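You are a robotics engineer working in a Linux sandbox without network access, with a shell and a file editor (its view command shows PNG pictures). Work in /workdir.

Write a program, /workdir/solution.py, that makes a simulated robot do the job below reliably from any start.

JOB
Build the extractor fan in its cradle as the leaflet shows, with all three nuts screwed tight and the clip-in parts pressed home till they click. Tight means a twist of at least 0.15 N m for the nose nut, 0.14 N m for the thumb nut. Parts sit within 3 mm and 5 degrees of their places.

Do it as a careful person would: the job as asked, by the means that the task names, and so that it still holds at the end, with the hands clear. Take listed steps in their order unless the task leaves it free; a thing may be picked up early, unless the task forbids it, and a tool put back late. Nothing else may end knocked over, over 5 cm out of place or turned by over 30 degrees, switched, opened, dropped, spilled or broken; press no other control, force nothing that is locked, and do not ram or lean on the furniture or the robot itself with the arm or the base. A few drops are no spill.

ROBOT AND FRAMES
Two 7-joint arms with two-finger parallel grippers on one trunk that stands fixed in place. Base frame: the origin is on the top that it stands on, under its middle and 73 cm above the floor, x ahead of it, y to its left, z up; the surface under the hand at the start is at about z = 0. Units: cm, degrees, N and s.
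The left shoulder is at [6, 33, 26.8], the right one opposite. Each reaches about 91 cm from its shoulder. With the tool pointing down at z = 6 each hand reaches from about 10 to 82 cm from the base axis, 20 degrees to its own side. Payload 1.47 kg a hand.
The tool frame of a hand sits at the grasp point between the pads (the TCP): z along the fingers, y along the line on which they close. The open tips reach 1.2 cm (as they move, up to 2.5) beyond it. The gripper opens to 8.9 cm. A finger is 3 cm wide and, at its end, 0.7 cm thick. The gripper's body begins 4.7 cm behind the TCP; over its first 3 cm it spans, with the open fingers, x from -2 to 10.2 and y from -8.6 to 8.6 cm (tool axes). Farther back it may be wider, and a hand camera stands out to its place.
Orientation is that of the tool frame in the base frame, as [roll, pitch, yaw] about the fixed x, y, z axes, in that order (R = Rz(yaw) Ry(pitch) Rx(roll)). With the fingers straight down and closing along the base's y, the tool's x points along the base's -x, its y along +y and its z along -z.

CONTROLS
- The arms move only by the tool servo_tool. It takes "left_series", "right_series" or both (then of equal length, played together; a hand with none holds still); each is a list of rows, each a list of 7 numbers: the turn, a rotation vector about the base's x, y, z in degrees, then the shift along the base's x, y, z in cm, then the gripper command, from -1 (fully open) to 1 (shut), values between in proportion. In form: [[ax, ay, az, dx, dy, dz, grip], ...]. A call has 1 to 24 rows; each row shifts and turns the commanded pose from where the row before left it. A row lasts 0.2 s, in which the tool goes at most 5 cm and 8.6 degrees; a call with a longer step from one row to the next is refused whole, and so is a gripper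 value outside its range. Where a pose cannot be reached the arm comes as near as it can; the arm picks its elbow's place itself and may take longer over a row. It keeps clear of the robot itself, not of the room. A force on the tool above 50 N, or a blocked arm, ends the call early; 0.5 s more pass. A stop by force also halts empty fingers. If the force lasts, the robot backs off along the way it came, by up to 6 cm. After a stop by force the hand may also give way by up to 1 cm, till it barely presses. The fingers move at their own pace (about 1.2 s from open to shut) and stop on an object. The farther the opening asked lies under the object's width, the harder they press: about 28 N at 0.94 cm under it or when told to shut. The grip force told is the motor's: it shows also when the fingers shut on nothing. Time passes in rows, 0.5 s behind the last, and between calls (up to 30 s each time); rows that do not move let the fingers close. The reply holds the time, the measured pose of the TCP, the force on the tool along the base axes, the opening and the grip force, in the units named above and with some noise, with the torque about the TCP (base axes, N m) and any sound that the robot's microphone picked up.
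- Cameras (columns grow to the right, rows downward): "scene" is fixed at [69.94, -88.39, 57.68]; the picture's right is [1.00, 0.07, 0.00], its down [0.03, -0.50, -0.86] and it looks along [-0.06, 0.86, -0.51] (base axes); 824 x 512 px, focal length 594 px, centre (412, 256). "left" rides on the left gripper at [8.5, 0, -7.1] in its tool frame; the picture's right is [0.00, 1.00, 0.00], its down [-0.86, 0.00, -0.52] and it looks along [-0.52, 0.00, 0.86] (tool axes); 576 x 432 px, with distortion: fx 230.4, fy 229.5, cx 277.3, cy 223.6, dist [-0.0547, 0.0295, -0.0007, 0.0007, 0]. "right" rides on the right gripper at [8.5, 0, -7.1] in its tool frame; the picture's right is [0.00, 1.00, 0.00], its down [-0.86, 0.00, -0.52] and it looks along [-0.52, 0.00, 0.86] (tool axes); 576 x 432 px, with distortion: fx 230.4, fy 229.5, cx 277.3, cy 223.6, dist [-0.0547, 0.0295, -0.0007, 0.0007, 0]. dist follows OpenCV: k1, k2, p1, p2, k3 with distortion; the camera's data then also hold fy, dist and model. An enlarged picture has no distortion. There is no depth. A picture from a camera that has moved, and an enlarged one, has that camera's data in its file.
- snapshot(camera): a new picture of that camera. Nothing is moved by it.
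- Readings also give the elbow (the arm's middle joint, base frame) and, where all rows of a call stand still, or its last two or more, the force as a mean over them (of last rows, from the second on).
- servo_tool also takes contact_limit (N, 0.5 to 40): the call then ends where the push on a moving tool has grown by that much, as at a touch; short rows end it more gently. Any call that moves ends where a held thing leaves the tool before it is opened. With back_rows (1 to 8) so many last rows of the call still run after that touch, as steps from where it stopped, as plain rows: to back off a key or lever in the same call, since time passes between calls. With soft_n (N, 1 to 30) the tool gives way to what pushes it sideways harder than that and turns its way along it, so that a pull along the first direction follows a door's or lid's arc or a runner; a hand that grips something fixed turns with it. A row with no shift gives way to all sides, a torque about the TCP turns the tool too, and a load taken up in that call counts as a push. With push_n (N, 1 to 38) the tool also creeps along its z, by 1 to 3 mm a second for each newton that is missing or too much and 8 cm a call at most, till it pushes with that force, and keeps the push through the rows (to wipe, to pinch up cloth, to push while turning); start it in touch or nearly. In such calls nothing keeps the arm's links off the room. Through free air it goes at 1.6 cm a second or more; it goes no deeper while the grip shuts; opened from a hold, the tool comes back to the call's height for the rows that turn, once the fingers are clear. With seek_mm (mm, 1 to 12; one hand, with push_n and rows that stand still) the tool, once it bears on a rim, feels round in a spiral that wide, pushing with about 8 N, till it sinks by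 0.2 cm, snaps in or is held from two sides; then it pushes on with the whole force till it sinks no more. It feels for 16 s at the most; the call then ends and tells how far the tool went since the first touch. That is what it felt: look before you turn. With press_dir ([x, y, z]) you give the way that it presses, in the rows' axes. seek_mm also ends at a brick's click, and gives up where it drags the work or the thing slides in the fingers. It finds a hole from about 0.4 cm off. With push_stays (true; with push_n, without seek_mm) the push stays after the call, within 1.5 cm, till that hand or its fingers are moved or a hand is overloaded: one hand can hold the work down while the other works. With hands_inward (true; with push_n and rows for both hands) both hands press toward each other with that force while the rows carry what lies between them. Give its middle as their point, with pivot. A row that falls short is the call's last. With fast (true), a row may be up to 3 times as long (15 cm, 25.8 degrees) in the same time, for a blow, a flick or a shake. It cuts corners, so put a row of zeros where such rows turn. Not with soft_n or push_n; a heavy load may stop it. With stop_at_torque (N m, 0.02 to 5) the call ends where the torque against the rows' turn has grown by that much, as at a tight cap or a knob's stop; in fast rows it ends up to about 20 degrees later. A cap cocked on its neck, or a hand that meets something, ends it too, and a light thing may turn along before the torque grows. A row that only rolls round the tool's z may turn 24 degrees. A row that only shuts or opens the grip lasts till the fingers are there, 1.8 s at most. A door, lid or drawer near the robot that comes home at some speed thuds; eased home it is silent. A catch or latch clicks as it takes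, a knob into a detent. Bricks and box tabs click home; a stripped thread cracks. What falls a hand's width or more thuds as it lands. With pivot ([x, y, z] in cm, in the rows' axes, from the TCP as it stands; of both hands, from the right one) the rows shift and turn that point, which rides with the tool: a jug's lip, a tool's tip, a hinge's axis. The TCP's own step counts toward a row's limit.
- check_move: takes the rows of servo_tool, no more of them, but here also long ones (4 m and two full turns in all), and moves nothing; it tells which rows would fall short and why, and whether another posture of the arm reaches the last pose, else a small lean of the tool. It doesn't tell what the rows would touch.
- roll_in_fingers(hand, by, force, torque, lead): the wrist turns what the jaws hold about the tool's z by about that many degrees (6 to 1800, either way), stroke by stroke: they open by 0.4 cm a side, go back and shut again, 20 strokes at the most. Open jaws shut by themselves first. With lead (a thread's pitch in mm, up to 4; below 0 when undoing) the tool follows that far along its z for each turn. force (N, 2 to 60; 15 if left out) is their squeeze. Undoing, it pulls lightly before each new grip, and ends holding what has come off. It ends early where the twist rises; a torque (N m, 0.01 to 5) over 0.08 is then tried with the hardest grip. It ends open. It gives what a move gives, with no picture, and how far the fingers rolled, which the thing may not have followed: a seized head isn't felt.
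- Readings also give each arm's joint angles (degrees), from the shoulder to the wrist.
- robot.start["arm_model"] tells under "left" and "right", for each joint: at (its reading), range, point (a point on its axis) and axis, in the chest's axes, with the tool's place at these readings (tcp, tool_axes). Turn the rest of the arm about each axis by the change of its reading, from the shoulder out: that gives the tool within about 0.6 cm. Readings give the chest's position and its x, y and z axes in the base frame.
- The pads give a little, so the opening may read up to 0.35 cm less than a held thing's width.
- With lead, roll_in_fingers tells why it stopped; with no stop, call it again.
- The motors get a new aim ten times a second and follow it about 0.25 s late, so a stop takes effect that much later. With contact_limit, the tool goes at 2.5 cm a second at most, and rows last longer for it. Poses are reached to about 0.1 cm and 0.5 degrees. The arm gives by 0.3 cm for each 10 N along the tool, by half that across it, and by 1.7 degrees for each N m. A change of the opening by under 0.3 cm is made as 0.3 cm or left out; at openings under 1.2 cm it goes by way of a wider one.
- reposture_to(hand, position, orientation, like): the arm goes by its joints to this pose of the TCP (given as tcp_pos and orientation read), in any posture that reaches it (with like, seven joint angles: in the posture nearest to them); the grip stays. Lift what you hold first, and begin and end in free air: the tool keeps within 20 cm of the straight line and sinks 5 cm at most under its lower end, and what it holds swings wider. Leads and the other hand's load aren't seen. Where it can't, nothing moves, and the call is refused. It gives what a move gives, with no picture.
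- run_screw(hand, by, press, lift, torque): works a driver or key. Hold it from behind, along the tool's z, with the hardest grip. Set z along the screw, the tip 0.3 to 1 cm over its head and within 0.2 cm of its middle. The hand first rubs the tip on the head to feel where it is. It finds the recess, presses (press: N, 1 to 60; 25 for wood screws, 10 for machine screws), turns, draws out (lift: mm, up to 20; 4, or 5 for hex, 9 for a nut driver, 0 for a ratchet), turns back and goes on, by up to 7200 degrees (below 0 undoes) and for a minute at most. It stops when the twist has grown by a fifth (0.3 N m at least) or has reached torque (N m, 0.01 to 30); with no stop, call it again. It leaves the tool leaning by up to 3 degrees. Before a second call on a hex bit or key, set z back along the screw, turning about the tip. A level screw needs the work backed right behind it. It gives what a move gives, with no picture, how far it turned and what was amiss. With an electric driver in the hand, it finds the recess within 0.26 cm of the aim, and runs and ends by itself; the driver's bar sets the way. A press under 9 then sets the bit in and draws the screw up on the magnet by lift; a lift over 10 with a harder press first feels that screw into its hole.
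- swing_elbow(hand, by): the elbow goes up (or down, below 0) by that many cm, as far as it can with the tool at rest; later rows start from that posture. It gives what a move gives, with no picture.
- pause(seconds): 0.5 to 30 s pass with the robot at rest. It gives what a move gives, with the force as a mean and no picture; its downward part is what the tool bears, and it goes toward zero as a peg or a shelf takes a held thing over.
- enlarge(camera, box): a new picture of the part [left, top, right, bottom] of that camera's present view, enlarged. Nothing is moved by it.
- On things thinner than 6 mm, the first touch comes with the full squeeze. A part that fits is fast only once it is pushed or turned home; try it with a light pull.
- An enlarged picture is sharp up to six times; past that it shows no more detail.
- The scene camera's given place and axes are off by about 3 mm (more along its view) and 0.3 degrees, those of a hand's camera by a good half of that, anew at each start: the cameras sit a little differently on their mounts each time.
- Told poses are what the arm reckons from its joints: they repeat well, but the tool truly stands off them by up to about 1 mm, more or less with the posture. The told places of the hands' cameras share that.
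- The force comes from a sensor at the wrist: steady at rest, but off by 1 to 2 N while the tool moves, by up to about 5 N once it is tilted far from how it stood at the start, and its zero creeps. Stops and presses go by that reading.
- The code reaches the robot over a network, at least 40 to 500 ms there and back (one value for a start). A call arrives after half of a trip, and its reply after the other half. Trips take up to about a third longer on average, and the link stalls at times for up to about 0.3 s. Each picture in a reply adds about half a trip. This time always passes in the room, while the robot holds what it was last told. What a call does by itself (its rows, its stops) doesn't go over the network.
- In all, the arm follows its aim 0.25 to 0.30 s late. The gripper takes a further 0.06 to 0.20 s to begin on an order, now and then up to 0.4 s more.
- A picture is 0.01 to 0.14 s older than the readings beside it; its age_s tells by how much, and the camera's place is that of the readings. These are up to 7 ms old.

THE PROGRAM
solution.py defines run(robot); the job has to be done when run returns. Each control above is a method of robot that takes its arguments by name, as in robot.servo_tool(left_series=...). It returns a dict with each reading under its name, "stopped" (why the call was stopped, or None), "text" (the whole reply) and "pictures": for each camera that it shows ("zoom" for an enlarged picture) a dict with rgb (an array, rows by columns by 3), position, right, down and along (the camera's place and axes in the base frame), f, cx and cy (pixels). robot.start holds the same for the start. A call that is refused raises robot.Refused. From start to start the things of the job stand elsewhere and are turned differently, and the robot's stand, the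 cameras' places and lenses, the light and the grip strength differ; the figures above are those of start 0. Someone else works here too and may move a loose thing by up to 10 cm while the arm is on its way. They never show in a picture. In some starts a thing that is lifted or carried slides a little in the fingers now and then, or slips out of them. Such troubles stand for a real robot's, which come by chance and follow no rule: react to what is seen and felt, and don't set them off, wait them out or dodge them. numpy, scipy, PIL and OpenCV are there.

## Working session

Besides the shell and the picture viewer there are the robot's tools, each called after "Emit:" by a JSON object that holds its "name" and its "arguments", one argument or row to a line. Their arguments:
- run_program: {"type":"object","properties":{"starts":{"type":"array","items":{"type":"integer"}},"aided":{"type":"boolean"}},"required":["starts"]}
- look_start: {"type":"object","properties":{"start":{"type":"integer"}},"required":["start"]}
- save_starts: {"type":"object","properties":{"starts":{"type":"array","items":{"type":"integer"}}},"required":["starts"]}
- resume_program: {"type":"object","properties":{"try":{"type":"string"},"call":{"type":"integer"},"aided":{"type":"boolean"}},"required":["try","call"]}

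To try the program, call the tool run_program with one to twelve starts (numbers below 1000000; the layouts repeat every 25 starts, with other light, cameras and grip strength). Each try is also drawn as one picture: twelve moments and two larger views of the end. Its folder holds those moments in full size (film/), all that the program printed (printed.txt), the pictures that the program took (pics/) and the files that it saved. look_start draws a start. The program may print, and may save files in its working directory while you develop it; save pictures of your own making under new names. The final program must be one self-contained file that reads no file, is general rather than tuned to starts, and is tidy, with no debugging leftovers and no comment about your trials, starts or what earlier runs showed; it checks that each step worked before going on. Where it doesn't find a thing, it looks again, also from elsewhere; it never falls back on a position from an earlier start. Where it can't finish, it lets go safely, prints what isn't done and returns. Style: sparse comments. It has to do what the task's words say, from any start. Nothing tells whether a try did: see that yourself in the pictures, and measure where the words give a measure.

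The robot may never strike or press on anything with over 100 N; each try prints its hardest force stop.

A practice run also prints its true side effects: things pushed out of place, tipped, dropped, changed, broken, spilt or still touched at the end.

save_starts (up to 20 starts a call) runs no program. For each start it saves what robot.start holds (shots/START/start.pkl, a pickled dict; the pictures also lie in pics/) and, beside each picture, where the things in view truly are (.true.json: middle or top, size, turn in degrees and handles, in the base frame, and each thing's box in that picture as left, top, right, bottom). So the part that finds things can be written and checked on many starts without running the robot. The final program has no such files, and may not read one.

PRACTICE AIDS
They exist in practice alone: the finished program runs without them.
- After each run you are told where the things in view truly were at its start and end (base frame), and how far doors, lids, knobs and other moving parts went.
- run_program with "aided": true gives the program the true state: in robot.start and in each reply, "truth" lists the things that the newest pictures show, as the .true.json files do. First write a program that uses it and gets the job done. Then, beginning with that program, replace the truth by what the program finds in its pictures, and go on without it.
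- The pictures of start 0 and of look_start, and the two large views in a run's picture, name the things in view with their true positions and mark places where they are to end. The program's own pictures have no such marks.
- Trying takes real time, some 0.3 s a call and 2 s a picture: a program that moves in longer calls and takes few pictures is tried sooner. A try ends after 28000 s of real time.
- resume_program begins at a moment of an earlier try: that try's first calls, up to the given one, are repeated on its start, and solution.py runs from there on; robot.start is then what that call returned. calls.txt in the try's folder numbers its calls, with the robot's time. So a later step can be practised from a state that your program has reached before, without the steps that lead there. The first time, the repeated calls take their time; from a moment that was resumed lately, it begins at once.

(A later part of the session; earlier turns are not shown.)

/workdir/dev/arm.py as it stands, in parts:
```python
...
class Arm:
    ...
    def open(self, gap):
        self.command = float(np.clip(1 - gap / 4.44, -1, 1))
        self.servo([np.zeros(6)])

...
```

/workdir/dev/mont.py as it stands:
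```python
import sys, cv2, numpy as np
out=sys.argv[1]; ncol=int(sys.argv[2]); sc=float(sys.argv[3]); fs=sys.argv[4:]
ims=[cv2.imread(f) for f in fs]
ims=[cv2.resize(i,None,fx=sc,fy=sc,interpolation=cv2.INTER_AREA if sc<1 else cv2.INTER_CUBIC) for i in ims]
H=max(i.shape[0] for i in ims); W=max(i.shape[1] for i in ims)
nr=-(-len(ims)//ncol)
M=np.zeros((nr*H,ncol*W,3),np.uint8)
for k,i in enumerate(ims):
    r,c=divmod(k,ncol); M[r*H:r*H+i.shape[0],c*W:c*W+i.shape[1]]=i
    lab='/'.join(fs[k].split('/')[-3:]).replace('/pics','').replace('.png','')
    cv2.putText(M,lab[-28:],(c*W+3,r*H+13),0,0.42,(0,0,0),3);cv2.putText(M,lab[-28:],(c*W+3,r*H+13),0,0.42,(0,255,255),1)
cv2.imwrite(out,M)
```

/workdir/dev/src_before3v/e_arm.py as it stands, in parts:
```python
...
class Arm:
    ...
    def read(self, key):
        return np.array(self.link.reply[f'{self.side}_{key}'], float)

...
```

View /tmp/m1.png

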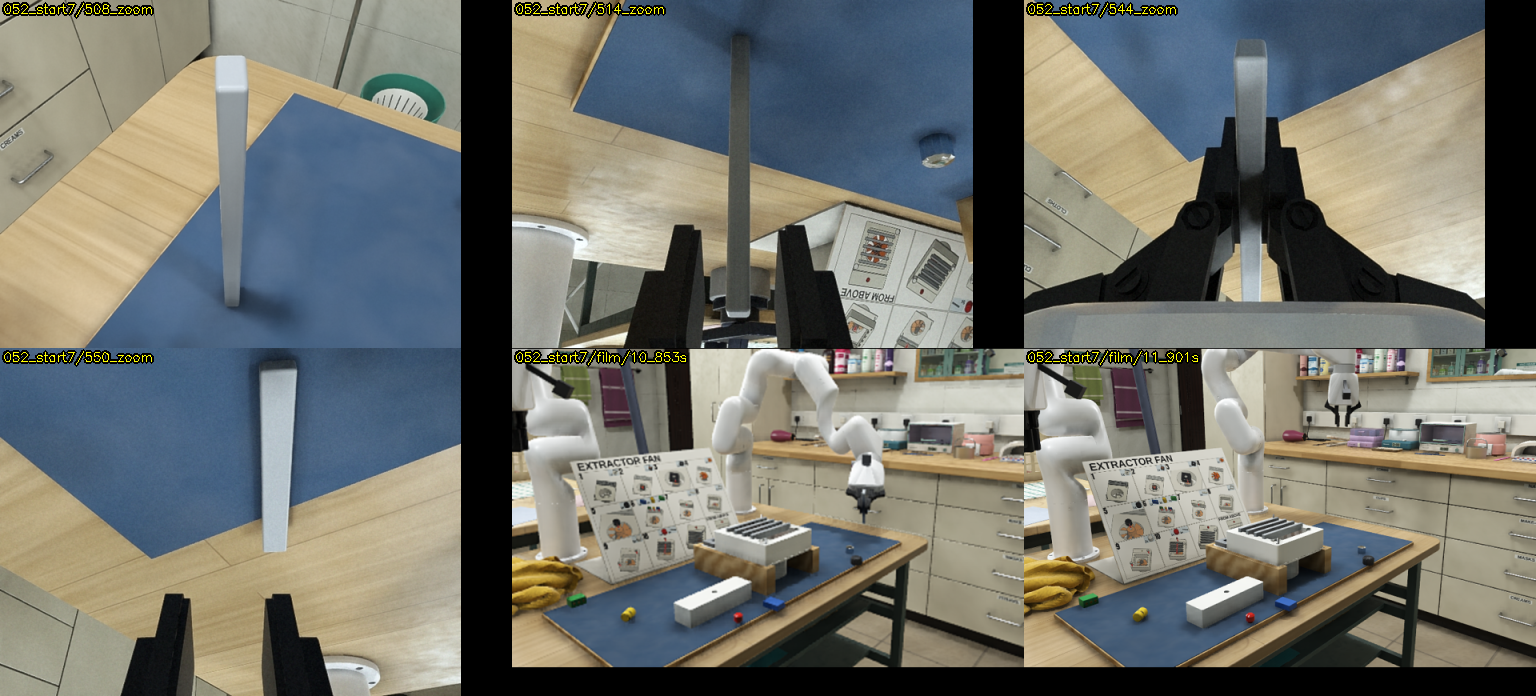

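```bash
cd /workdir/runs && sed -n '/== step 16/,$p' 052_start15/log.txt | grep -v "pushed\|wiggled\|relaxed" | cut -c1-150 | sed -n '8,70p'; echo ------; sed -n '/== step 15/,/== step 16/p' 052_start17/log.txt | grep -v "pushed\|wiggled\|relaxed" | cut -c1-150 | sed -n '1,32p'; cat /workdir/src/b_parts.py | sed -n '60,142p'
```

```text
found slat  0.82 [57.13  7.53  2.22] [-90.8  81.6  26.8]
  confirm slat 0.85 1.0 [58.15  8.07  2.44] [-69.2  81.2  48.5] [1.02 0.54 0.22]
t=840 slat left slack 0.6 lean 30 -> [49.11 23.02  7.68] [-90.   -0.   60.6]
  confirm slat 0.93 1.0 [58.14  8.1   2.56] [-90.5  81.4  27.1] [-0.01  0.02  0.13]
  took slat left 1.6 1.6
  hold 0.4 [-0.    0.07 -0.  ] [0.1 0.4 0.3] | slid 0.57 [-0.39  0.01  0.28] [ 0.2 -0.3  0.1]
  down [-0.01  0.   -0.57]
  confirm slat 0.91 1.0 [49.17 22.9   7.68] [-90.   -0.   61.1] [ 0.06 -0.12 -0.01]
t=865 slat right slack 0.6 lean 35 -> [57.41 21.37  1.19] [  0.   0. -89.]
  confirm slat 0.87 1.0 [49.23 22.88  7.69] [-90.    0.1  62. ] [ 0.06 -0.02  0.01]
  took slat right 0.91 0.9
refused [55.34 21.33  7.06] [180.  -54.6   1. ] 3 0 reposture_to was refused: it found no way there; nothing moved
  hold 0.83 [0.   0.01 0.  ] [-0.2  0.   0.2] | slid 0.88 [ 0.03 -0.02  0.03] [-0.6  0.8  0.1]
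  down [ 0.01  0.11 -0.17]
  confirm slat 0.94 1.0 [57.45 21.46  1.19] [ -0.   -0.  -89.4] [ 0.03 -0.01 -0.  ]
t=900 slat left slack 0.6 lean 0 -> None
  confirm slat 0.94 1.0 [57.52 21.4   1.19] [  0.   -0.  -89.3] [ 0.07 -0.06 -0.  ]
  took slat left 0.91 0.9
  hold 0.85 [0.   0.08 0.  ] [-0.   0.2  0.2] | slid 0.87 [0.   0.08 0.09] [-0.  -0.1  0.2]
  base 0.76 [-0.09 -0.2  -0.12] [-0.13 -0.01  0.04]
  lowered 0.91 of 0.7 [ 0.05 -0.04] [ 0.  -0.1  0.1] [-0.01 -0.08  0.  ]
  firmer 0.66 [-0.09  0.16] [ 0.1 -0.2 -0.1]
  lifted 0.97 [ 0.  -0.2  0. ]
  hold 0.81 [-0.    0.01 -0.  ] [-0. -0.  0.] | slid 0.85 [-0.    0.09  0.78] [ 0.  -2.5  0. ]
  base 0.85 [-0.08 -0.1  -0.12] [-0.4  -0.09  0.22]
  lowered 0.48 of 0.7 [ 0.01 -0.  ] [0.3 0.  0.5] [ 0.03 -0.02  0.01]
  verify 0.93 [ 0.   -0.05 -0.05] [-1.  -1.7  0.3] 
  pressing [ 0.05 -0.07  0.07]
    stopped: servo_tool stopped in row 4 (left hand): the arm was blocked; the commanded pose is now the measured one
TROUBLE the slat has not clicked
TROUBLE no hand gets at the slat
found slat  0.82 [60.33 -7.76 11.06] [-0.3  2.6 -0.3]
t=1032 slat right slack 0.6 lean 3 -> None
  confirm slat 0.85 1.0 [60.31 -7.71 11.09] [ 0.3  2.1 -0.4] [-0.01  0.04  0.02]
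  took slat right 0.91 0.9
  hold 0.85 [0.   0.02 0.  ] [ 0.  -0.   0.2] | slid 0.9 [0.   0.02 0.19] [-0.  -1.5  0.2]
  base 0.68 [ 0.05 -0.02 -0.02] [-0.1  -0.01 -0.03]
  lowered 0.82 of 0.7 [0.06 0.06] [-0.5  0.1  0.9] [-0.06 -0.11  0.02]
  firmer 0.51 [-0.15 -0.08] [0.  0.1 0.2]
  verify 0.92 [-0.15 -0.01  0.01] [-1.1  0.8 -0. ] 
  pressing [0.14 0.01 0.06]
TROUBLE the slat has not clicked
t=1123 slat right slack 0.6 lean 35 -> [54.44 29.58  7.68] [ 90.   -0.  179.6]
  confirm slat 0.93 0.0 [60.18 -7.86 12.58] [-178.9   -0.2  179.7] [-0.16 -0.25  0.01]
TROUBLE the slat is not where it was
found slat  0.23 [ 48.95 -22.38   1.19] [ 0.   0.  89.7]
found slat on fan 0.76 [59.58 -7.76 11.51] [-1.3  0.6 -0.5]
t=1222 slat right slack 0.6 lean 5 -> [ 48.18 -27.59   1.19] [ 0.   0.  -0.5]
  confirm slat 0.71 0.76 [59.34 -6.68 11.47] [-0.7  1.  -0.3] [-0.25  1.08 -0.04]
TROUBLE the slat is not where it was
found slat  0.25 [ 50.23 -22.04   1.68] [-2.8  3.7 91.6]
found slat on fan 0.74 [53.16 -8.12 12.14] [-34.   87.  -34.7]
TROUBLE no hand gets at the slat
found slat  0.47 [62.16 37.44  6.26] [162.   59.7 -90.3]
found slat on fan 0.46 [50.    4.59 15.63] [ 56.5 -13.7   7.4]
found slat  0.2 [ 31.38 -53.09   7.37] [90.2 -0.3 36.6]
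found slat on fan 0.82 [36.91 10.01  5.7 ] [  58.1   21.4 -112.7]
  confirm slat 0.26 0.0 [36.65 10.38  5.2 ] [  58.9   22.8 -110.7] [-0.26  0.38 -0.5 ]
GAVE UP slat the slat is not where it was
------
== step 15 slat call 287 t=529
t=529 slat left slack 0.6 lean 0 -> [43.21 11.49  1.19] [  0.    0.  146.1]
  confirm slat 0.91 1.0 [64.27  2.66  1.19] [-0.   0.  86.1] [ 0.02 -0.04  0.01]
  took slat left 0.88 0.9
DROP slat at 0.78 [48.4  9.1 19.9]
    ['heard: thud']
TROUBLE the left arm was stopped on its way
found slat  0.93 [49.32 10.34  1.69] [ -4.4   0.8 134.1]
  confirm slat 0.85 1.0 [49.35 10.36  1.7 ] [ -4.4  -0.3 134.2] [0.03 0.03 0.01]
t=576 slat left slack 0.6 lean 4 -> None
  confirm slat 0.88 0.0 [49.34 10.39  1.19] [ -0.    0.  134.2] [-0.01  0.03 -0.5 ]
TROUBLE the slat is not where it was
found slat  0.82 [49.32 10.34  1.66] [ -4.4   0.8 134.1]
  confirm slat 0.88 1.0 [49.39 10.35  1.7 ] [ -4.4   1.4 134. ] [0.07 0.01 0.03]
t=601 slat left slack 0.6 lean 5 -> [48.16 27.51  1.19] [  0.    0.  134.1]
  confirm slat 0.92 0.0 [49.34 10.3   1.2 ] [  0.    0.  134.1] [-0.05 -0.06 -0.5 ]
TROUBLE the slat is not where it was
found slat  0.81 [48.42  9.46  1.75] [ -4.4   0.8 134.1]
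  confirm slat 0.88 1.0 [49.38 10.37  1.7 ] [ -4.4   1.3 134. ] [ 0.96  0.91 -0.06]
t=623 slat left slack 0.6 lean 1 -> [48.16 27.51  1.19] [  0.    0.  134.1]
  confirm slat 0.88 0.0 [49.37 10.38  1.2 ] [ -0.   -0.  134.1] [-0.01  0.01 -0.5 ]
TROUBLE the slat is not where it was
found slat  0.82 [50.05 11.04  1.67] [ -4.2   0.8 134.1]
t=635 slat left slack 0.6 lean 4 -> None
  confirm slat 0.93 1.0 [49.43 10.44  1.49] [ -5.5  -0.3 134.1] [-0.62 -0.59 -0.18]
  confirm slat 0.87 1.0 [49.37 10.37  1.68] [ -4.4   0.2 134.1] [-0.05 -0.07  0.2 ]
t=656 slat left slack 0.6 lean 4 -> None
  confirm slat 0.9 0.0 [49.34 10.29  1.2 ] [  0.   -0.  134.1] [-0.03 -0.09 -0.49]
TROUBLE the slat is not where it was
found slat  0.75 [49.23 10.26  3.28] [-175.6   -0.8  -45.9]
t=666 slat left slack 0.6 lean 35 -> [53.97 24.55  7.68] [ 90.   -0.  -88.3]
  confirm slat 0.93 1.0 [54.21 11.99  1.64] [ 93.   90.  124.7] [ 0.09 -0.05  0.04]
HOUSING = Kind('housing', 'white', Shape(
    box(10.5, 8, -0.3, 0, x=-2.5, edges=False), rod(5.3, -5.8, 0, edges=False), rod(5, -5.8, 0, cut=True),
    box(1.95, 7.6, 0, 1, x=BOARD, bevel=0.03), box(0.86, 1.56, 0.2, 1, BOARD, -4.6, cut=True),
    box(0.66, 1.86, 0.2, 1, BOARD, 4.4, cut=True), rod(0.95, 0.2, 1, BOARD, cut=True),
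    box(2.21, 2.21, -5.5, -3.8, bevel=0.03), box(1.85, 1.85, -5.2, -3.8, cut=True),
    *[rod(0.21, 0, 5.43, x, y, bevel=0.05) for x, y in STUDS], step=0.3,
    wires=[np.linspace([x, -7.4, 0], [x, 7.4, 0], 30) for x in (-13, 8)]
    + [np.linspace([-12.4, y, 0], [7.4, y, 0], 40) for y in (-7.97, 7.97)]),
    Blocks.spanning((5, 8, -8, 8, -0.3, 0), (-13, -8, -8, 8, -0.3, 0), span(1.95, 7.6, 0, 1, BOARD),
                    *[span(0.21, 0.21, 0, 5.43, x, y) for x, y in STUDS])
    + Blocks.spanning((5, 8, -8, 8, -0.3, 0)).around(90, 180, 270)
    + Blocks.spanning((5, 5.9, -2.4, 2.4, -5.8, 0)).around(*range(0, 360, 45)), 360, rests=(UPRIGHT,))
CRADLE = Blocks.spanning((-13.9, 9, 6.5, 9.1, -5.9, -0.3), (-13.9, 9, 8.1, 9.1, -5.9, 0.05),
                         (-13.9, 9, -9.1, -6.5, -5.9, -0.3), (-13.9, 9, -9.1, -8.1, -5.9, 0.05))
CRADLE_SHAPE = Shape(*[box(hx, hy, z - hz, z + hz, x, y) for (x, y, z), (hx, hy, hz) in zip(CRADLE.mid, CRADLE.half)],
                     step=0.3)
FINISHED_FAN = Blocks.spanning((-13, 8, -8, 8, 0, 5.3), *[span(1, 1, 0, 6.3, x, y) for x, y in STUDS])
MAT = Kind('mat', 'mat', Shape(box(15.8, 42.5, -1.2, 0), step=0.8), Blocks.spanning(span(15.8, 42.5, -1.2, 0)), 180)
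MAT_UNDER_HOUSING = Pose([-2, 0, MAT_HEIGHT - PLATE_HEIGHT])
ARM_BASES = Blocks.spanning(span(9, 9, 0, 38, 6, 33), span(9, 9, 0, 38, 6, -33))

MOTOR = Kind('motor', 'dark orange', Shape(
    box(1.78, 1.78, 0, 2.8, bevel=0.05), rod(1.55, 2.8, 2.87, bevel=0.03), rod(0.62, 2.87, 3.7, bevel=0.05),
    rod(0.29, 3.7, 7.4, bevel=0.05)),
    Blocks.spanning(span(1.8, 1.8, 0, 2.8), span(0.6, 0.6, 2.8, 3.7), span(0.3, 0.3, 3.7, 7.4)), 90, 1.7,
    [(span(1.8, 1.8, 0, 2.8), (0, 1))], rests=(UPRIGHT, ON_SIDE))
HOOD = Kind('hood', 'dark', Shape(
    box(2.19, 2.19, 0, 2, bevel=0.05), box(1.85, 1.85, 0, 1.6, cut=True), rod(0.8, 1.6, 2, cut=True)),
    Blocks.spanning(span(2.2, 2.2, 0, 2)), 90, 0.4)
IMPELLER = Kind('impeller', 'orange', Shape(
    rod(1.61, 0, 2.8, bevel=0.05), rod(0.33, 0, 2.8, cut=True), wires=[w for k in range(7) for w in blade(k)]),
    Blocks.disc(1.6, 0, 2.8) + Blocks.disc(4.6, 0.1, 1.55), 360 / 7, 1.8,
    [(span(1.65, 1.65, 1.55, 2.8), (0, 1))], rests=(UPRIGHT,))
NOSE_NUT = nut('nose nut', 'dark', 1.37, 1.9)
THUMB_NUT = nut('thumb nut', 'chrome', 1.02, 1.8)
TIMER = module('timer module', 'blue', 1.8, 0.6, 2.5)
TERMINAL = module('terminal block', 'green', 1.5, 0.8, 2.2)
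CAPACITOR = Kind('capacitor', 'yellow', Shape(rod(0.905, 0.12, 2.4), rod(0.785, 0, 2.52)),
                 Blocks.disc(0.9, 0, 2.5), 0, 1.05, [(span(0.9, 0.9, 0, 2.5), (0, 1, 2))], rests=(ON_SIDE, UPRIGHT))
COVER = Kind('wiring cover', 'white', Shape(
    box(2.34, 8, 0, 3.6, bevel=0.03, corner=0.3), box(2, 7.65, 0, 3, cut=True), rod(0.52, 3, 3.6, cut=True), step=0.3),
    Blocks.spanning(span(2.35, 8, 0, 3.6)), 180, 1.2, [(span(2.35, 2, 0, 3.6, y=y), (0, 2)) for y in (0, -5.7, 5.7)],
    rests=(UPRIGHT, ON_END, UPTURNED, ON_SIDE))
FRAME = Kind('front frame', 'white', Shape(
    box(8.02, 8.02, 0, 4.4, bevel=0.03, corner=0.5), box(6.2, 5.8, 0, 4.4, cut=True),
    *[box(0.49, 6.55, 3.7, 4.4, x, cut=True) for x in NOTCHES], *[rod(0.29, 0, 4.4, x, y, cut=True) for x, y in STUDS],
    step=0.3),
    Blocks.spanning(span(0.9, 8, 0, 4.4, x=7.1), span(8, 1.1, 0, 4.4, y=6.9)).around(0, 180), 180, 1.6,
    [(span(0.9, 2, 0, 4.4, x=x), (0,)) for x in (-7.1, 7.1)] + [(span(2, 1.1, 0, 4.4, y=y), (1,)) for y in (-6.9, 6.9)],
    rests=(UPRIGHT, ON_SIDE, ON_END))
LENS = Kind('pilot lens', 'red', Shape(rod(0.8, 0.45, 1.36), rod(0.51, 1.36, 1.65), rod(0.47, 0, 0.45), step=0.12),
            Blocks.disc(0.8, 0.45, 1.65) + Blocks.spanning(span(0.45, 0.45, 0, 0.45)), 0, 0.6,
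            [(span(0.8, 0.8, 0.45, 1.4), (0, 1))])
SLAT = Kind('slat', 'white', Shape(box(0.45, 6.49, 0, 1.59, bevel=0.05), step=0.3),
            Blocks.spanning(span(0.45, 6.5, 0, 1.6)), 180, 0.9,
            [(span(0.45, 2, 0, 1.6, y=y), (0, 2)) for y in (0, -4.5, 4.5)], rests=(UPRIGHT, ON_END, ON_SIDE))
KIT = [FRAME, COVER, *[SLAT] * 5, IMPELLER, HOOD, NOSE_NUT, MOTOR, *[THUMB_NUT] * 2, TERMINAL, CAPACITOR, TIMER, LENS]
MARKED, LONG, SQUAT = (TIMER, TERMINAL, CAPACITOR), (SLAT, COVER), (NOSE_NUT, THUMB_NUT, LENS)
LARGE = (FRAME, *LONG)


class Seat:
    """A part's place in its base's frame. It meets the base at the height entry over that, and is free at clear."""

    def __init__(self, kind, fix, at, entry, clear=None, yaw=0, base=HOUSING):
        self.kind, self.fix, self.base = kind, fix, base
        self.pose, self.entry, self.clear = Pose(at, turn(Z, yaw)), entry, clear or entry


SEATS = [
    Seat(MOTOR, 'set', (0, 0, -5.2), 1.4, 5.2),
    Seat(HOOD, 'click', (0, 0, -3.8), 1.4, 6.0),
    Seat(IMPELLER, 'set', (0, 0, -1.6), 3.8),
    Seat(NOSE_NUT, 'screw', (0, 0, 1.2), 1.0),
    Seat(TIMER, 'click', (BOARD, 4.4, 0.2), 0.8, yaw=90),
    Seat(CAPACITOR, 'click', (BOARD, 0, 0.2), 0.8),
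    Seat(TERMINAL, 'click', (BOARD, -4.6, 0.2), 0.8, yaw=90),
    Seat(COVER, 'click', (BOARD, 0, 0), 1.0, 2.8),
    Seat(FRAME, 'set', (0, 0, 0), 5.4),
    *[Seat(THUMB_NUT, 'screw', (x, y, 4.4), 1.15) for x, y in STUDS],
    Seat(LENS, 'click', (0, 0, 3.15), 0.45, base=COVER),
    *[Seat(SLAT, 'click', (x, 0, 3.7), 0.7, base=FRAME) for x in NOTCHES],
]
```

```bash
cd /workdir/runs && grep -E "== step|base |DROP|stopped|took|heard" 052_start15/log.txt | sed -n '/== step 8/,$p' | cut -c1-120 | head -48; cd ..; cat dev/off.py dev/vw2.py | head -70; grep -n "def fit\b" -A32 src/c_vision.py; grep -n "def flipped" -A6 src/*.py; grep -n "def belief" -A10 src/*.py
```

```text
== step 8 front frame call 138 t=249
  took front frame right 1.81 1.8
  base 0.68 [0.03 0.06 0.2 ] [-0.06 -0.03 -0.06]
== step 12 slat call 164 t=283
  took slat left 0.91 0.9
  base 0.95 [-0.07 -0.14 -0.05] [-1.01 -0.1   0.32]
    ['heard: snap']
== step 13 slat call 191 t=325
  took slat left 0.91 0.9
DROP slat at 0.95 [53.5 -5.5 17.7]
TROUBLE the left arm was stopped on its way
  took slat right 1.6 1.6
  took slat left 0.91 0.9
  base 0.91 [-0.1  -0.18 -0.02] [-0.88  0.01  0.17]
    ['heard: snap']
== step 14 slat call 264 t=478
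  took slat left 0.91 0.9
DROP slat at 0.63 [59.4  5.6 17.9]
    ['heard: thud']
TROUBLE the left arm was stopped on its way
  took slat right 0.91 0.9
  took slat left 0.97 0.9
  base 0.77 [-0.1  -0.19 -0.04] [-0.37  0.07  0.13]
    ['heard: snap']
== step 15 slat call 335 t=582
  took slat left 0.91 0.9
DROP slat at 0.68 [62.   3.6 17.8]
    ['heard: thud']
TROUBLE the left arm was stopped on its way
  took slat left 1.6 1.6
  took slat left 0.91 0.9
  took slat left 0.91 0.9
  base 0.83 [ 0.   -0.19 -0.09] [-0.45 -0.    0.22]
    ['heard: snap']
== step 16 slat call 457 t=800
  took slat left 1.6 1.6
DROP slat at 0.61 [57.4  8.3 19. ]
    ['heard: thud']
TROUBLE the left arm was stopped on its way
  took slat left 1.6 1.6
  took slat right 0.91 0.9
  took slat left 0.91 0.9
  base 0.76 [-0.09 -0.2  -0.12] [-0.13 -0.01  0.04]
  base 0.85 [-0.08 -0.1  -0.12] [-0.4  -0.09  0.22]
    stopped: servo_tool stopped in row 4 (left hand): the arm was blocked; the commanded pose is now the measured one
  took slat right 0.91 0.9
  base 0.68 [ 0.05 -0.02 -0.02] [-0.1  -0.01 -0.03]
import os; os.makedirs('/tmp/w',exist_ok=True); os.chdir('/tmp/w')
exec(open('/workdir/solution.py').read())
def from_ck(path):
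    state=pickle.load(open('/workdir/runs/'+path,'rb'))
    class Fake: start=state['start']
    b=_Builder(Fake())
    b.bench.housing.pose = Pose(*state['housing']); b.bench.mat.pose = b.bench.housing.pose * MAT_UNDER_HOUSING
    b.bench.clutter = Blocks(*state['clutter'])
    for t, (p, loose, top) in zip(b.bench.things, state['things']): t.pose, t.loose, t.top_known, t.score = p and Pose(*p), loose, top, float(bool(p))
    for a, (o, s, c) in zip(b.arms, state['arms']): a.offset, a.skew, a.command = o, Pose(*s), c
    if path<'026':
        c=b.bench.clutter[:1]; R=c.axes[0].T; foot=c.mid[0]-R@[-3.8,0,16.5]; P=Pose(foot,R@turn(Y,38))
        board = Blocks.spanning((-1, 0, -21.3, 21.3, 0, 30.3), (-10, 0, -21.3, 21.3, 0, 20))
        b.bench.clutter=board.at(P*Pose([-0.3, 0, 0.4], turn(Y, -30)))+b.bench.clutter[1:]
    for a in b.arms: a.mind(b.bench.clutter)
    b.planner = Planner(b.bench, b.arms); b.todo = SEATS[state['n']:]
    return b
def rpy(p,e): return Pose(p,Rotation.from_euler('xyz',e,degrees=True).as_matrix())
def thing_of(b,kind): return next(t for t in b.bench.things if t.kind is kind and t.loose)
def pic(run,n,b=None,arm=None):
    import json; from PIL import Image
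    d=json.load(open(f'/workdir/runs/{run}/pics/{n:03d}_zoom.json')); d['rgb']=np.array(Image.open(f'/workdir/runs/{run}/pics/{n:03d}_zoom.png').convert('RGB'))
    return d
src=open('/workdir/dev/vw.py').read().split("if __name__")[0]; exec(src)
def views_of(run,b,lo,hi):
    out=[]
    for f in sorted(glob.glob(f'/workdir/runs/{run}/pics/*_zoom.json'),key=lambda f:int(f.split('/')[-1].split('_')[0])):
        n=int(f.split('/')[-1].split('_')[0])
        if lo<=n<=hi:
            d=json.load(open(f)); side=d.get('camera') or d.get('name')
            arm=b.arms[0] if side=='left' else b.arms[1] if side=='right' else b.arms[int(d['position'][1]<0)]
            v=view_of(run,n,b,arm,4); v.n=n; out.append(v)
    return out
def share(kind,pose,v,others):
    P=pose(np.concatenate([h.mid[0]+0.55*h.half[0]*np.r_[CORNERS,[0*Z]] for h,_ in kind.handles]))
    s=v.shows(P,others)
    return round(float(v.tone(kind.tone,P)[s].mean()),2) if s.sum()>3 else None
if __name__=='__main__':
  print(open('/workdir/runs/031_start16/pics/'+sorted(os.listdir('/workdir/runs/031_start16/pics'))[10]).read()[:600])
  for run in ('031_start16','031_start17','031_start23','031_start15'):
    b=from_ck(run+'/ck00.pkl'); V=views_of(run,b,20,75)
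    print(run,len(V),[(t.kind.name.split()[-1],[share(t.kind,t.pose,v,b.bench.bodies(t)) for v in nearest(V,t.middle)]) for t in b.bench.things if t.kind is not SLAT or t is b.bench.things[2]])
  for run,lo,kind,P in (('031_start16',320,TIMER,[([41.47,-7.9,3.01],[87.4,70.8,178]),([41.36,-24.05,1.47],[80.3,-.6,-179.8]),([42.83,-16.87,1.99],[81.2,2.4,178.6]),([53.55,3.58,1.35],[97.9,-17.8,-179.8])]),('031_start17',290,TIMER,[([42.01,-.05,1.47],[90.8,8.4,91]),([53.47,-37.56,2.09],[114.3,-1.2,-178.6]),([62.66,-21.45,1.79],[90,0,0])])):
    b=from_ck(run+'/ck04.pkl'); V=views_of(run,b,lo,lo+120); t=thing_of(b,kind)
    for p,e in P:
        pose=rpy(p,e); print(run,p,[share(kind,pose,v,b.bench.bodies(t)) for v in V if v.shows(pose.p)][:12])
147:def fit(shape, pose, views, reaches, prior, others=Blocks(), anchor=None):
148-    """Draws a shape's edges onto the edges in the pictures. Gives the pose and the share of its edges that match."""
149-    anchor = anchor or pose
150-    for reach in reaches:
151-        H, g, match = prior.copy(), prior @ pose.step_to(anchor), []
152-        for view in views:
153-            P, N, offset, weight, matching = view.edges(shape, pose, reach, others)
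154-            J = np.c_[N, np.cross(P - pose.p, N)]
155-            # Blur and glare make a thing look a little larger or smaller; that must not pass for distance.
156-            swell = weight @ J / (weight.sum() + (0.01 + 0.5 * view.pixel(pose.p)) ** -2)
157-            pull = (J - swell).T * weight
158-            H, g, match = H + pull @ J, g + pull @ offset, match + list(matching)
159-        pose = pose.nudged(np.linalg.solve(H, g))
160-    return pose, sum(match) / (len(match) + 5)
161-
162-
163-def best(fits):
164-    return max(fits, key=lambda f: f[1], default=(None, 0))
165-
166-
167-def sweep(kind, rest, views, middle, known):
168-    """Tries all places near a point, at all turns and leans, for the part's edges. Gives the best poses."""
169-    n, room, found = int(2 * kind.radius) + 2, np.array([28, 28, 12]), []
170-    grid = middle + np.stack(np.meshgrid(*[np.arange(-k, k + 1) / 2 for k in room + n], indexing='ij'), -1)
171-    edges = np.prod([view.near_new_edge(grid) for view in views], 0) * ~known.grown(0.2).hide(1e5 * Z, grid)
172-    windows = sliding_window_view(edges.astype(np.float32), 2 * room + 1)
173-    points = (kind.shape.point - kind.middle) @ rest.T
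174-    standing = np.ptp(points[:, 2]) > kind.radius
175-    points = points if standing else points[points[:, 2] > points[:, 2].max() - 0.1]
176-    for yaw, a, b in product(range(0, 180, 45 if standing else 8), range(-40, 41, 8), range(-40, 41, 8)):
177-        if a * a + b * b <= 1800:
178-            R = turn(X, a) @ turn(Y, b) @ turn(Z, yaw)
179-            score = windows[tuple(np.round(2 * points[::len(points) // 50] @ R.T).astype(int).T + n)].mean(0)
src/b_parts.py:29:def flipped(kind, pose):
src/b_parts.py-30-    return centred(kind, pose(kind.middle), pose.R @ turn(Y, 180))
src/b_parts.py-31-
src/b_parts.py-32-
src/b_parts.py-33-def span(hx, hy, z0, z1, x=0.0, y=0.0):
src/b_parts.py-34-    return x - hx, x + hx, y - hy, y + hy, z0, z1
src/b_parts.py-35-
src/c_vision.py:130:def belief(shift, tilt, R=EYE, lever=0 * Z):
src/c_vision.py-131-    """Information matrix for a pose known to these spreads (cm, degrees) along the axes R, at the lever's end."""
src/c_vision.py-132-    axes = np.kron(np.eye(2), R.T) @ np.block([[EYE, np.cross(EYE, lever).T], [0 * EYE, EYE]])
src/c_vision.py-133-    return axes.T @ np.diag(np.r_[np.ones(3) * shift, np.radians(np.ones(3) * tilt)] ** -2.0) @ axes
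src/c_vision.py-134-
src/c_vision.py-135-
src/c_vision.py-136-def slide(shape, pose, views, reach, others=Blocks(), plane=EYE[:2]):
src/c_vision.py-137-    """Tries all shifts within reach in a plane and takes the one that puts the most contrast under the edges."""
src/c_vision.py-138-    steps = np.array([(a, b) for a, b in product(range(-10, 11), repeat=2) if a * a + b * b <= 104])
src/c_vision.py-139-    shifts, votes = steps @ plane * reach / 10, 0
src/c_vision.py-140-    for view in views:
```

```bash
cd /workdir/runs && sed -n '/== step 0/,/== step 12/p' 052_start15/log.txt | cut -c1-150; cd ..; python3 dev/mont.py /tmp/m1.png 2 1.1 $(ls runs/052_start15/k*base_housing* | head -4)
```

```text
== step 0 motor call 43 t=76
t=76 motor left slack 0.6 lean 0 -> None
  confirm motor 0.87 1.0 [66.86 23.35  1.18] [ 0.  -0.  53.1] [0.   0.   0.03]
  took motor left 3.59 3.6
  hold 0.86 [-0.04  0.11 -0.  ] [-0.2 -0.3  0.2] | slid 0.84 [-0.    0.12 -0.04] [-0.4 -0.5  0.2]
  base 0.93 [ 0.03  0.01 -0.02] [ 0.03  0.02 -0.04]
  lowered 0.03 of 1.4 [-0.02  0.05] [-0.2 -0.2  0.5] [ 0.04 -0.03  0.  ]
  verify 0.85 [-0.03 -0.03  0.11] [ 0.  -1.1  0.3] 
== step 1 hood call 69 t=142
t=142 hood left slack 0.6 lean 0 -> None
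  confirm hood 0.91 1.0 [54.76 14.74  1.19] [ 0.  -0.  19.1] [0.06 0.06 0.  ]
  flipped 0.54
  took hood left 4.41 4.4
  hold 0.87 [ 0.02  0.12 -0.  ] [-0.1 -0.   0.1] | slid 0.82 [ 0.    0.14 -0.03] [-0.4 -0.5 -0.3]
  base 0.93 [0.01 0.01 0.  ] [0.02 0.01 0.03]
  lowered 1.37 of 1.4 [0.02 0.03] [-0.3 -0.2  0.7] [ 0.03 -0.02  0.  ]
   pushed 5 [55.31 -7.46  7.47] [0.  1.1 3.1] [ 0.03  0.06 -0.01]
   pushed 5 [55.3  -7.46  7.47] [0.1 0.5 5.7] [0.06 0.1  0.  ]
   pushed 11 [55.3  -7.46  7.46] [-0.4  0.3  9.2] [ 0.12  0.19 -0.01]
   pushed 11 [55.29 -7.45  7.46] [ 0.2 -0.8 10. ] [0.13 0.19 0.01]
  firmer 1.32 [-0.03  0.06] [ 0.2  0.  -0.1]
  lifted 1.64 [-0.2 -0.1  0. ]
  hold 0.87 [ 0.03 -0.   -0.  ] [-0.  -0.  -0.1] | slid 0.87 [0.02 0.   0.01] [-0.  -0.1 -0.1]
  base 0.79 [0.01 0.02 0.  ] [0.03 0.01 0.06]
  lowered 1.36 of 1.4 [ 0.03 -0.05] [0.1 0.2 0.5] [-0.03  0.01  0.01]
   pushed 5 [55.29 -7.53  7.45] [-0.5 -0.1  4.2] [0.04 0.08 0.  ]
   pushed 11 [55.31 -7.54  7.45] [-1.7  2.1  9.9] [ 0.13  0.21 -0.02]
  firmer 1.27 [ 0.02 -0.05] [ 0.  -0.1 -0.2]
  sought 0.12 [-0.1   0.17] None
   pushed 12 [55.18 -7.32  6.18] [-0.7 -4.7 11.7] [ 0.01  0.12 -0.01]
   pushed 26 [55.18 -7.32  6.17] [-1.1 -4.1 17.2] [ 0.16  0.23 -0.01]
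    ['heard: snap']
   pushed 26 [55.18 -7.39  6.03] [ 0.6 -3.8 20.4] [ 0.18  0.17 -0.18]
  relaxed [55.18 -7.39  6.03] [ 2.2 -8.1  5.4]
  verify 0.93 [ 0.06 -0.17  0.14] [-0.5  0.6  0.7] 
== step 2 impeller call 109 t=209
t=209 impeller left slack 0.6 lean 0 -> None
  confirm impeller 0.88 1.0 [43.84 11.4   1.22] [ 0.   0.  42.9] [0.04 0.03 0.01]
  took impeller left 3.36 3.3
  hold 0.82 [0.16 0.17 0.  ] [ 0.  -0.2  0.3] | slid 0.73 [0.01 0.16 0.16] [ 0.3 -0.5  0.9]
  base 0.89 [ 0.02 -0.21  0.13] [-0.69  0.03 -0.03]
  lowered 0.06 of 3.8 [0. 0.] [0.2 0.  1. ] [-0.02 -0.04  0.  ]
  verify 0.77 [0.01 0.06 0.16] [-0.2  0.5  1. ] 
== step 8 front frame call 138 t=249
t=249 front frame right slack 0.6 lean 0 -> None
  confirm front frame 0.96 1.0 [ 47.29 -29.63   1.21] [-0.  -0.1 -0.3] [-0.04  0.03 -0.01]
  flipped 0.87
  took front frame right 1.81 1.8
  hold 0.95 [-0.04  0.04 -0.  ] [-0.2 -0.   0.1] | slid 0.94 [-0.03  0.03 -0.03] [-0.1 -0.   0.2]
  base 0.68 [0.03 0.06 0.2 ] [-0.06 -0.03 -0.06]
  lowered 4.28 of 5.4 [-0.05 -0.04] [ 0.2 -0.1  0.1] [-0.08  0.08  0.  ]
  verify 0.78 [-0.05 -0.14  0.01] [ 0.1 -1.4 -0.3] 
== step 12 slat call 164 t=283
```

View /tmp/m1.png

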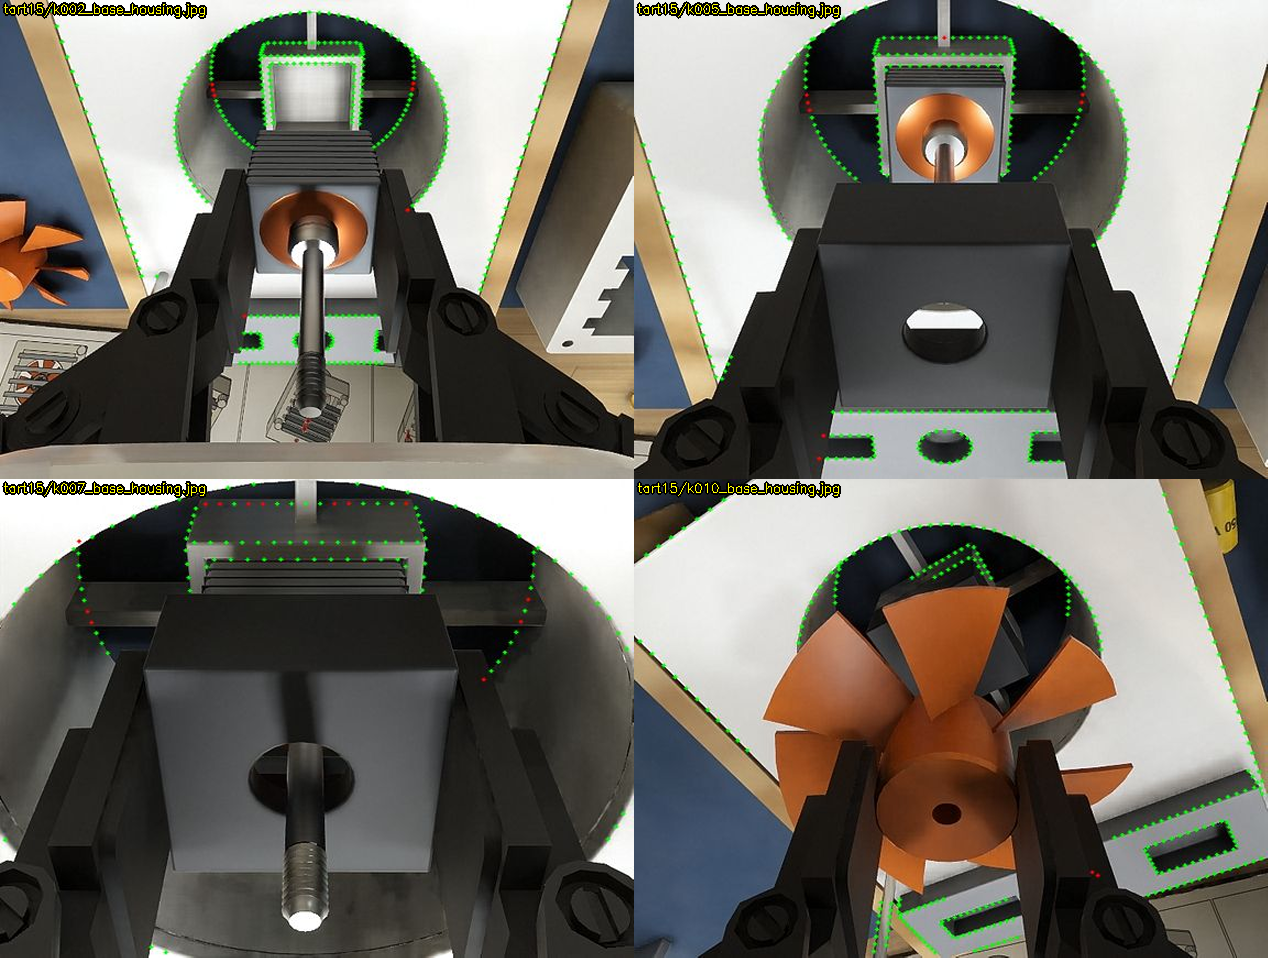

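```bash
cd /workdir && cat > dev/t42.py <<'E'
import glob,re,numpy as np
def vec(s): return [np.array(v.split(),float) for v in re.findall(r'\[([-0-9. e]+)\]',s)]
rows=[];bases=[]
for f in sorted(glob.glob('/workdir/runs/0[45][0-9]_*/log.txt')):
    run=f.split('/')[-2]
    if run<'043' or run[:3] in('051','045','046'): continue
    step=None;sought=False;L=open(f).read().splitlines()
    for i,l in enumerate(L):
        if l.startswith('== step'): step=' '.join(l.split()[3:-3]); sought=False
        if 'sought' in l: sought=True
        if 'relaxed' in l and not any('pressing' in k for k in L[max(0,i-12):i]): rows.append((run,step,sought,vec(l)[1]))
        if l.startswith('  base') and step not in('slat','pilot lens'): bases.append((run,step,float(l.split()[1]),*vec(l)))
for st in sorted({r[1] for r in rows}):
    for so in (False,True):
        F=np.array([r[3] for r in rows if r[1]==st and r[2]==so])
        if len(F): s=np.hypot(F[:,0],F[:,1]); print(st,'sought' if so else '',len(F),'side p50/p90/max',np.round(np.percentile(s,[50,90,100]),1),'z',np.round(np.percentile(F[:,2],[0,50,90,100]),1))
print()
for run in sorted({b[0] for b in bases}):
    B=[b for b in bases if b[0]==run and b[2]>0.6]
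    if B:
        w=max(B,key=lambda b:abs(b[4][0])); 
        if abs(w[4][0])>0.35 or max(b[3][2] for b in B)>0.15: print(run,w[1:],'maxz',max(b[3][2] for b in B))
print(len({b[0] for b in bases}))
E
python3 dev/t42.py
```

```text
capacitor  54 side p50/p90/max [1.9 3.6 5.1] z [-2.9 -1.7  0.5  1.2]
hood  59 side p50/p90/max [0.9 2.7 3.2] z [-2.5  0.   1.1  2.7]
hood sought 6 side p50/p90/max [3.  6.6 8.4] z [1.  5.5 6.6 7. ]
pilot lens  48 side p50/p90/max [0.9 3.2 3.9] z [-2.7  0.2  0.8  1.8]
pilot lens sought 6 side p50/p90/max [0.6 1.  1.1] z [0.  0.4 3.4 6.2]
slat  339 side p50/p90/max [2.4 4.  7.6] z [-7.9  0.2  1.2  3.4]
slat sought 6 side p50/p90/max [1.2 3.9 5. ] z [-7.2  0.1  4.   7.3]
terminal block  52 side p50/p90/max [0.6 3.1 4.4] z [-3.5  0.5  1.   1.2]
terminal block sought 3 side p50/p90/max [0.4 0.9 1. ] z [0.6 0.9 0.9 0.9]
timer module  51 side p50/p90/max [2.1 4.4 6.5] z [-4.8 -1.8 -0.2  3.1]
timer module sought 5 side p50/p90/max [3.6 4.8 5.4] z [6.4 8.1 9.2 9.4]
wiring cover  58 side p50/p90/max [1.7 3.5 4.5] z [-6.1 -0.2  1.1  1.9]

052_start15 ('impeller', 0.89, array([ 0.02, -0.21,  0.13]), array([-0.69,  0.03, -0.03])) maxz 0.2
66
```

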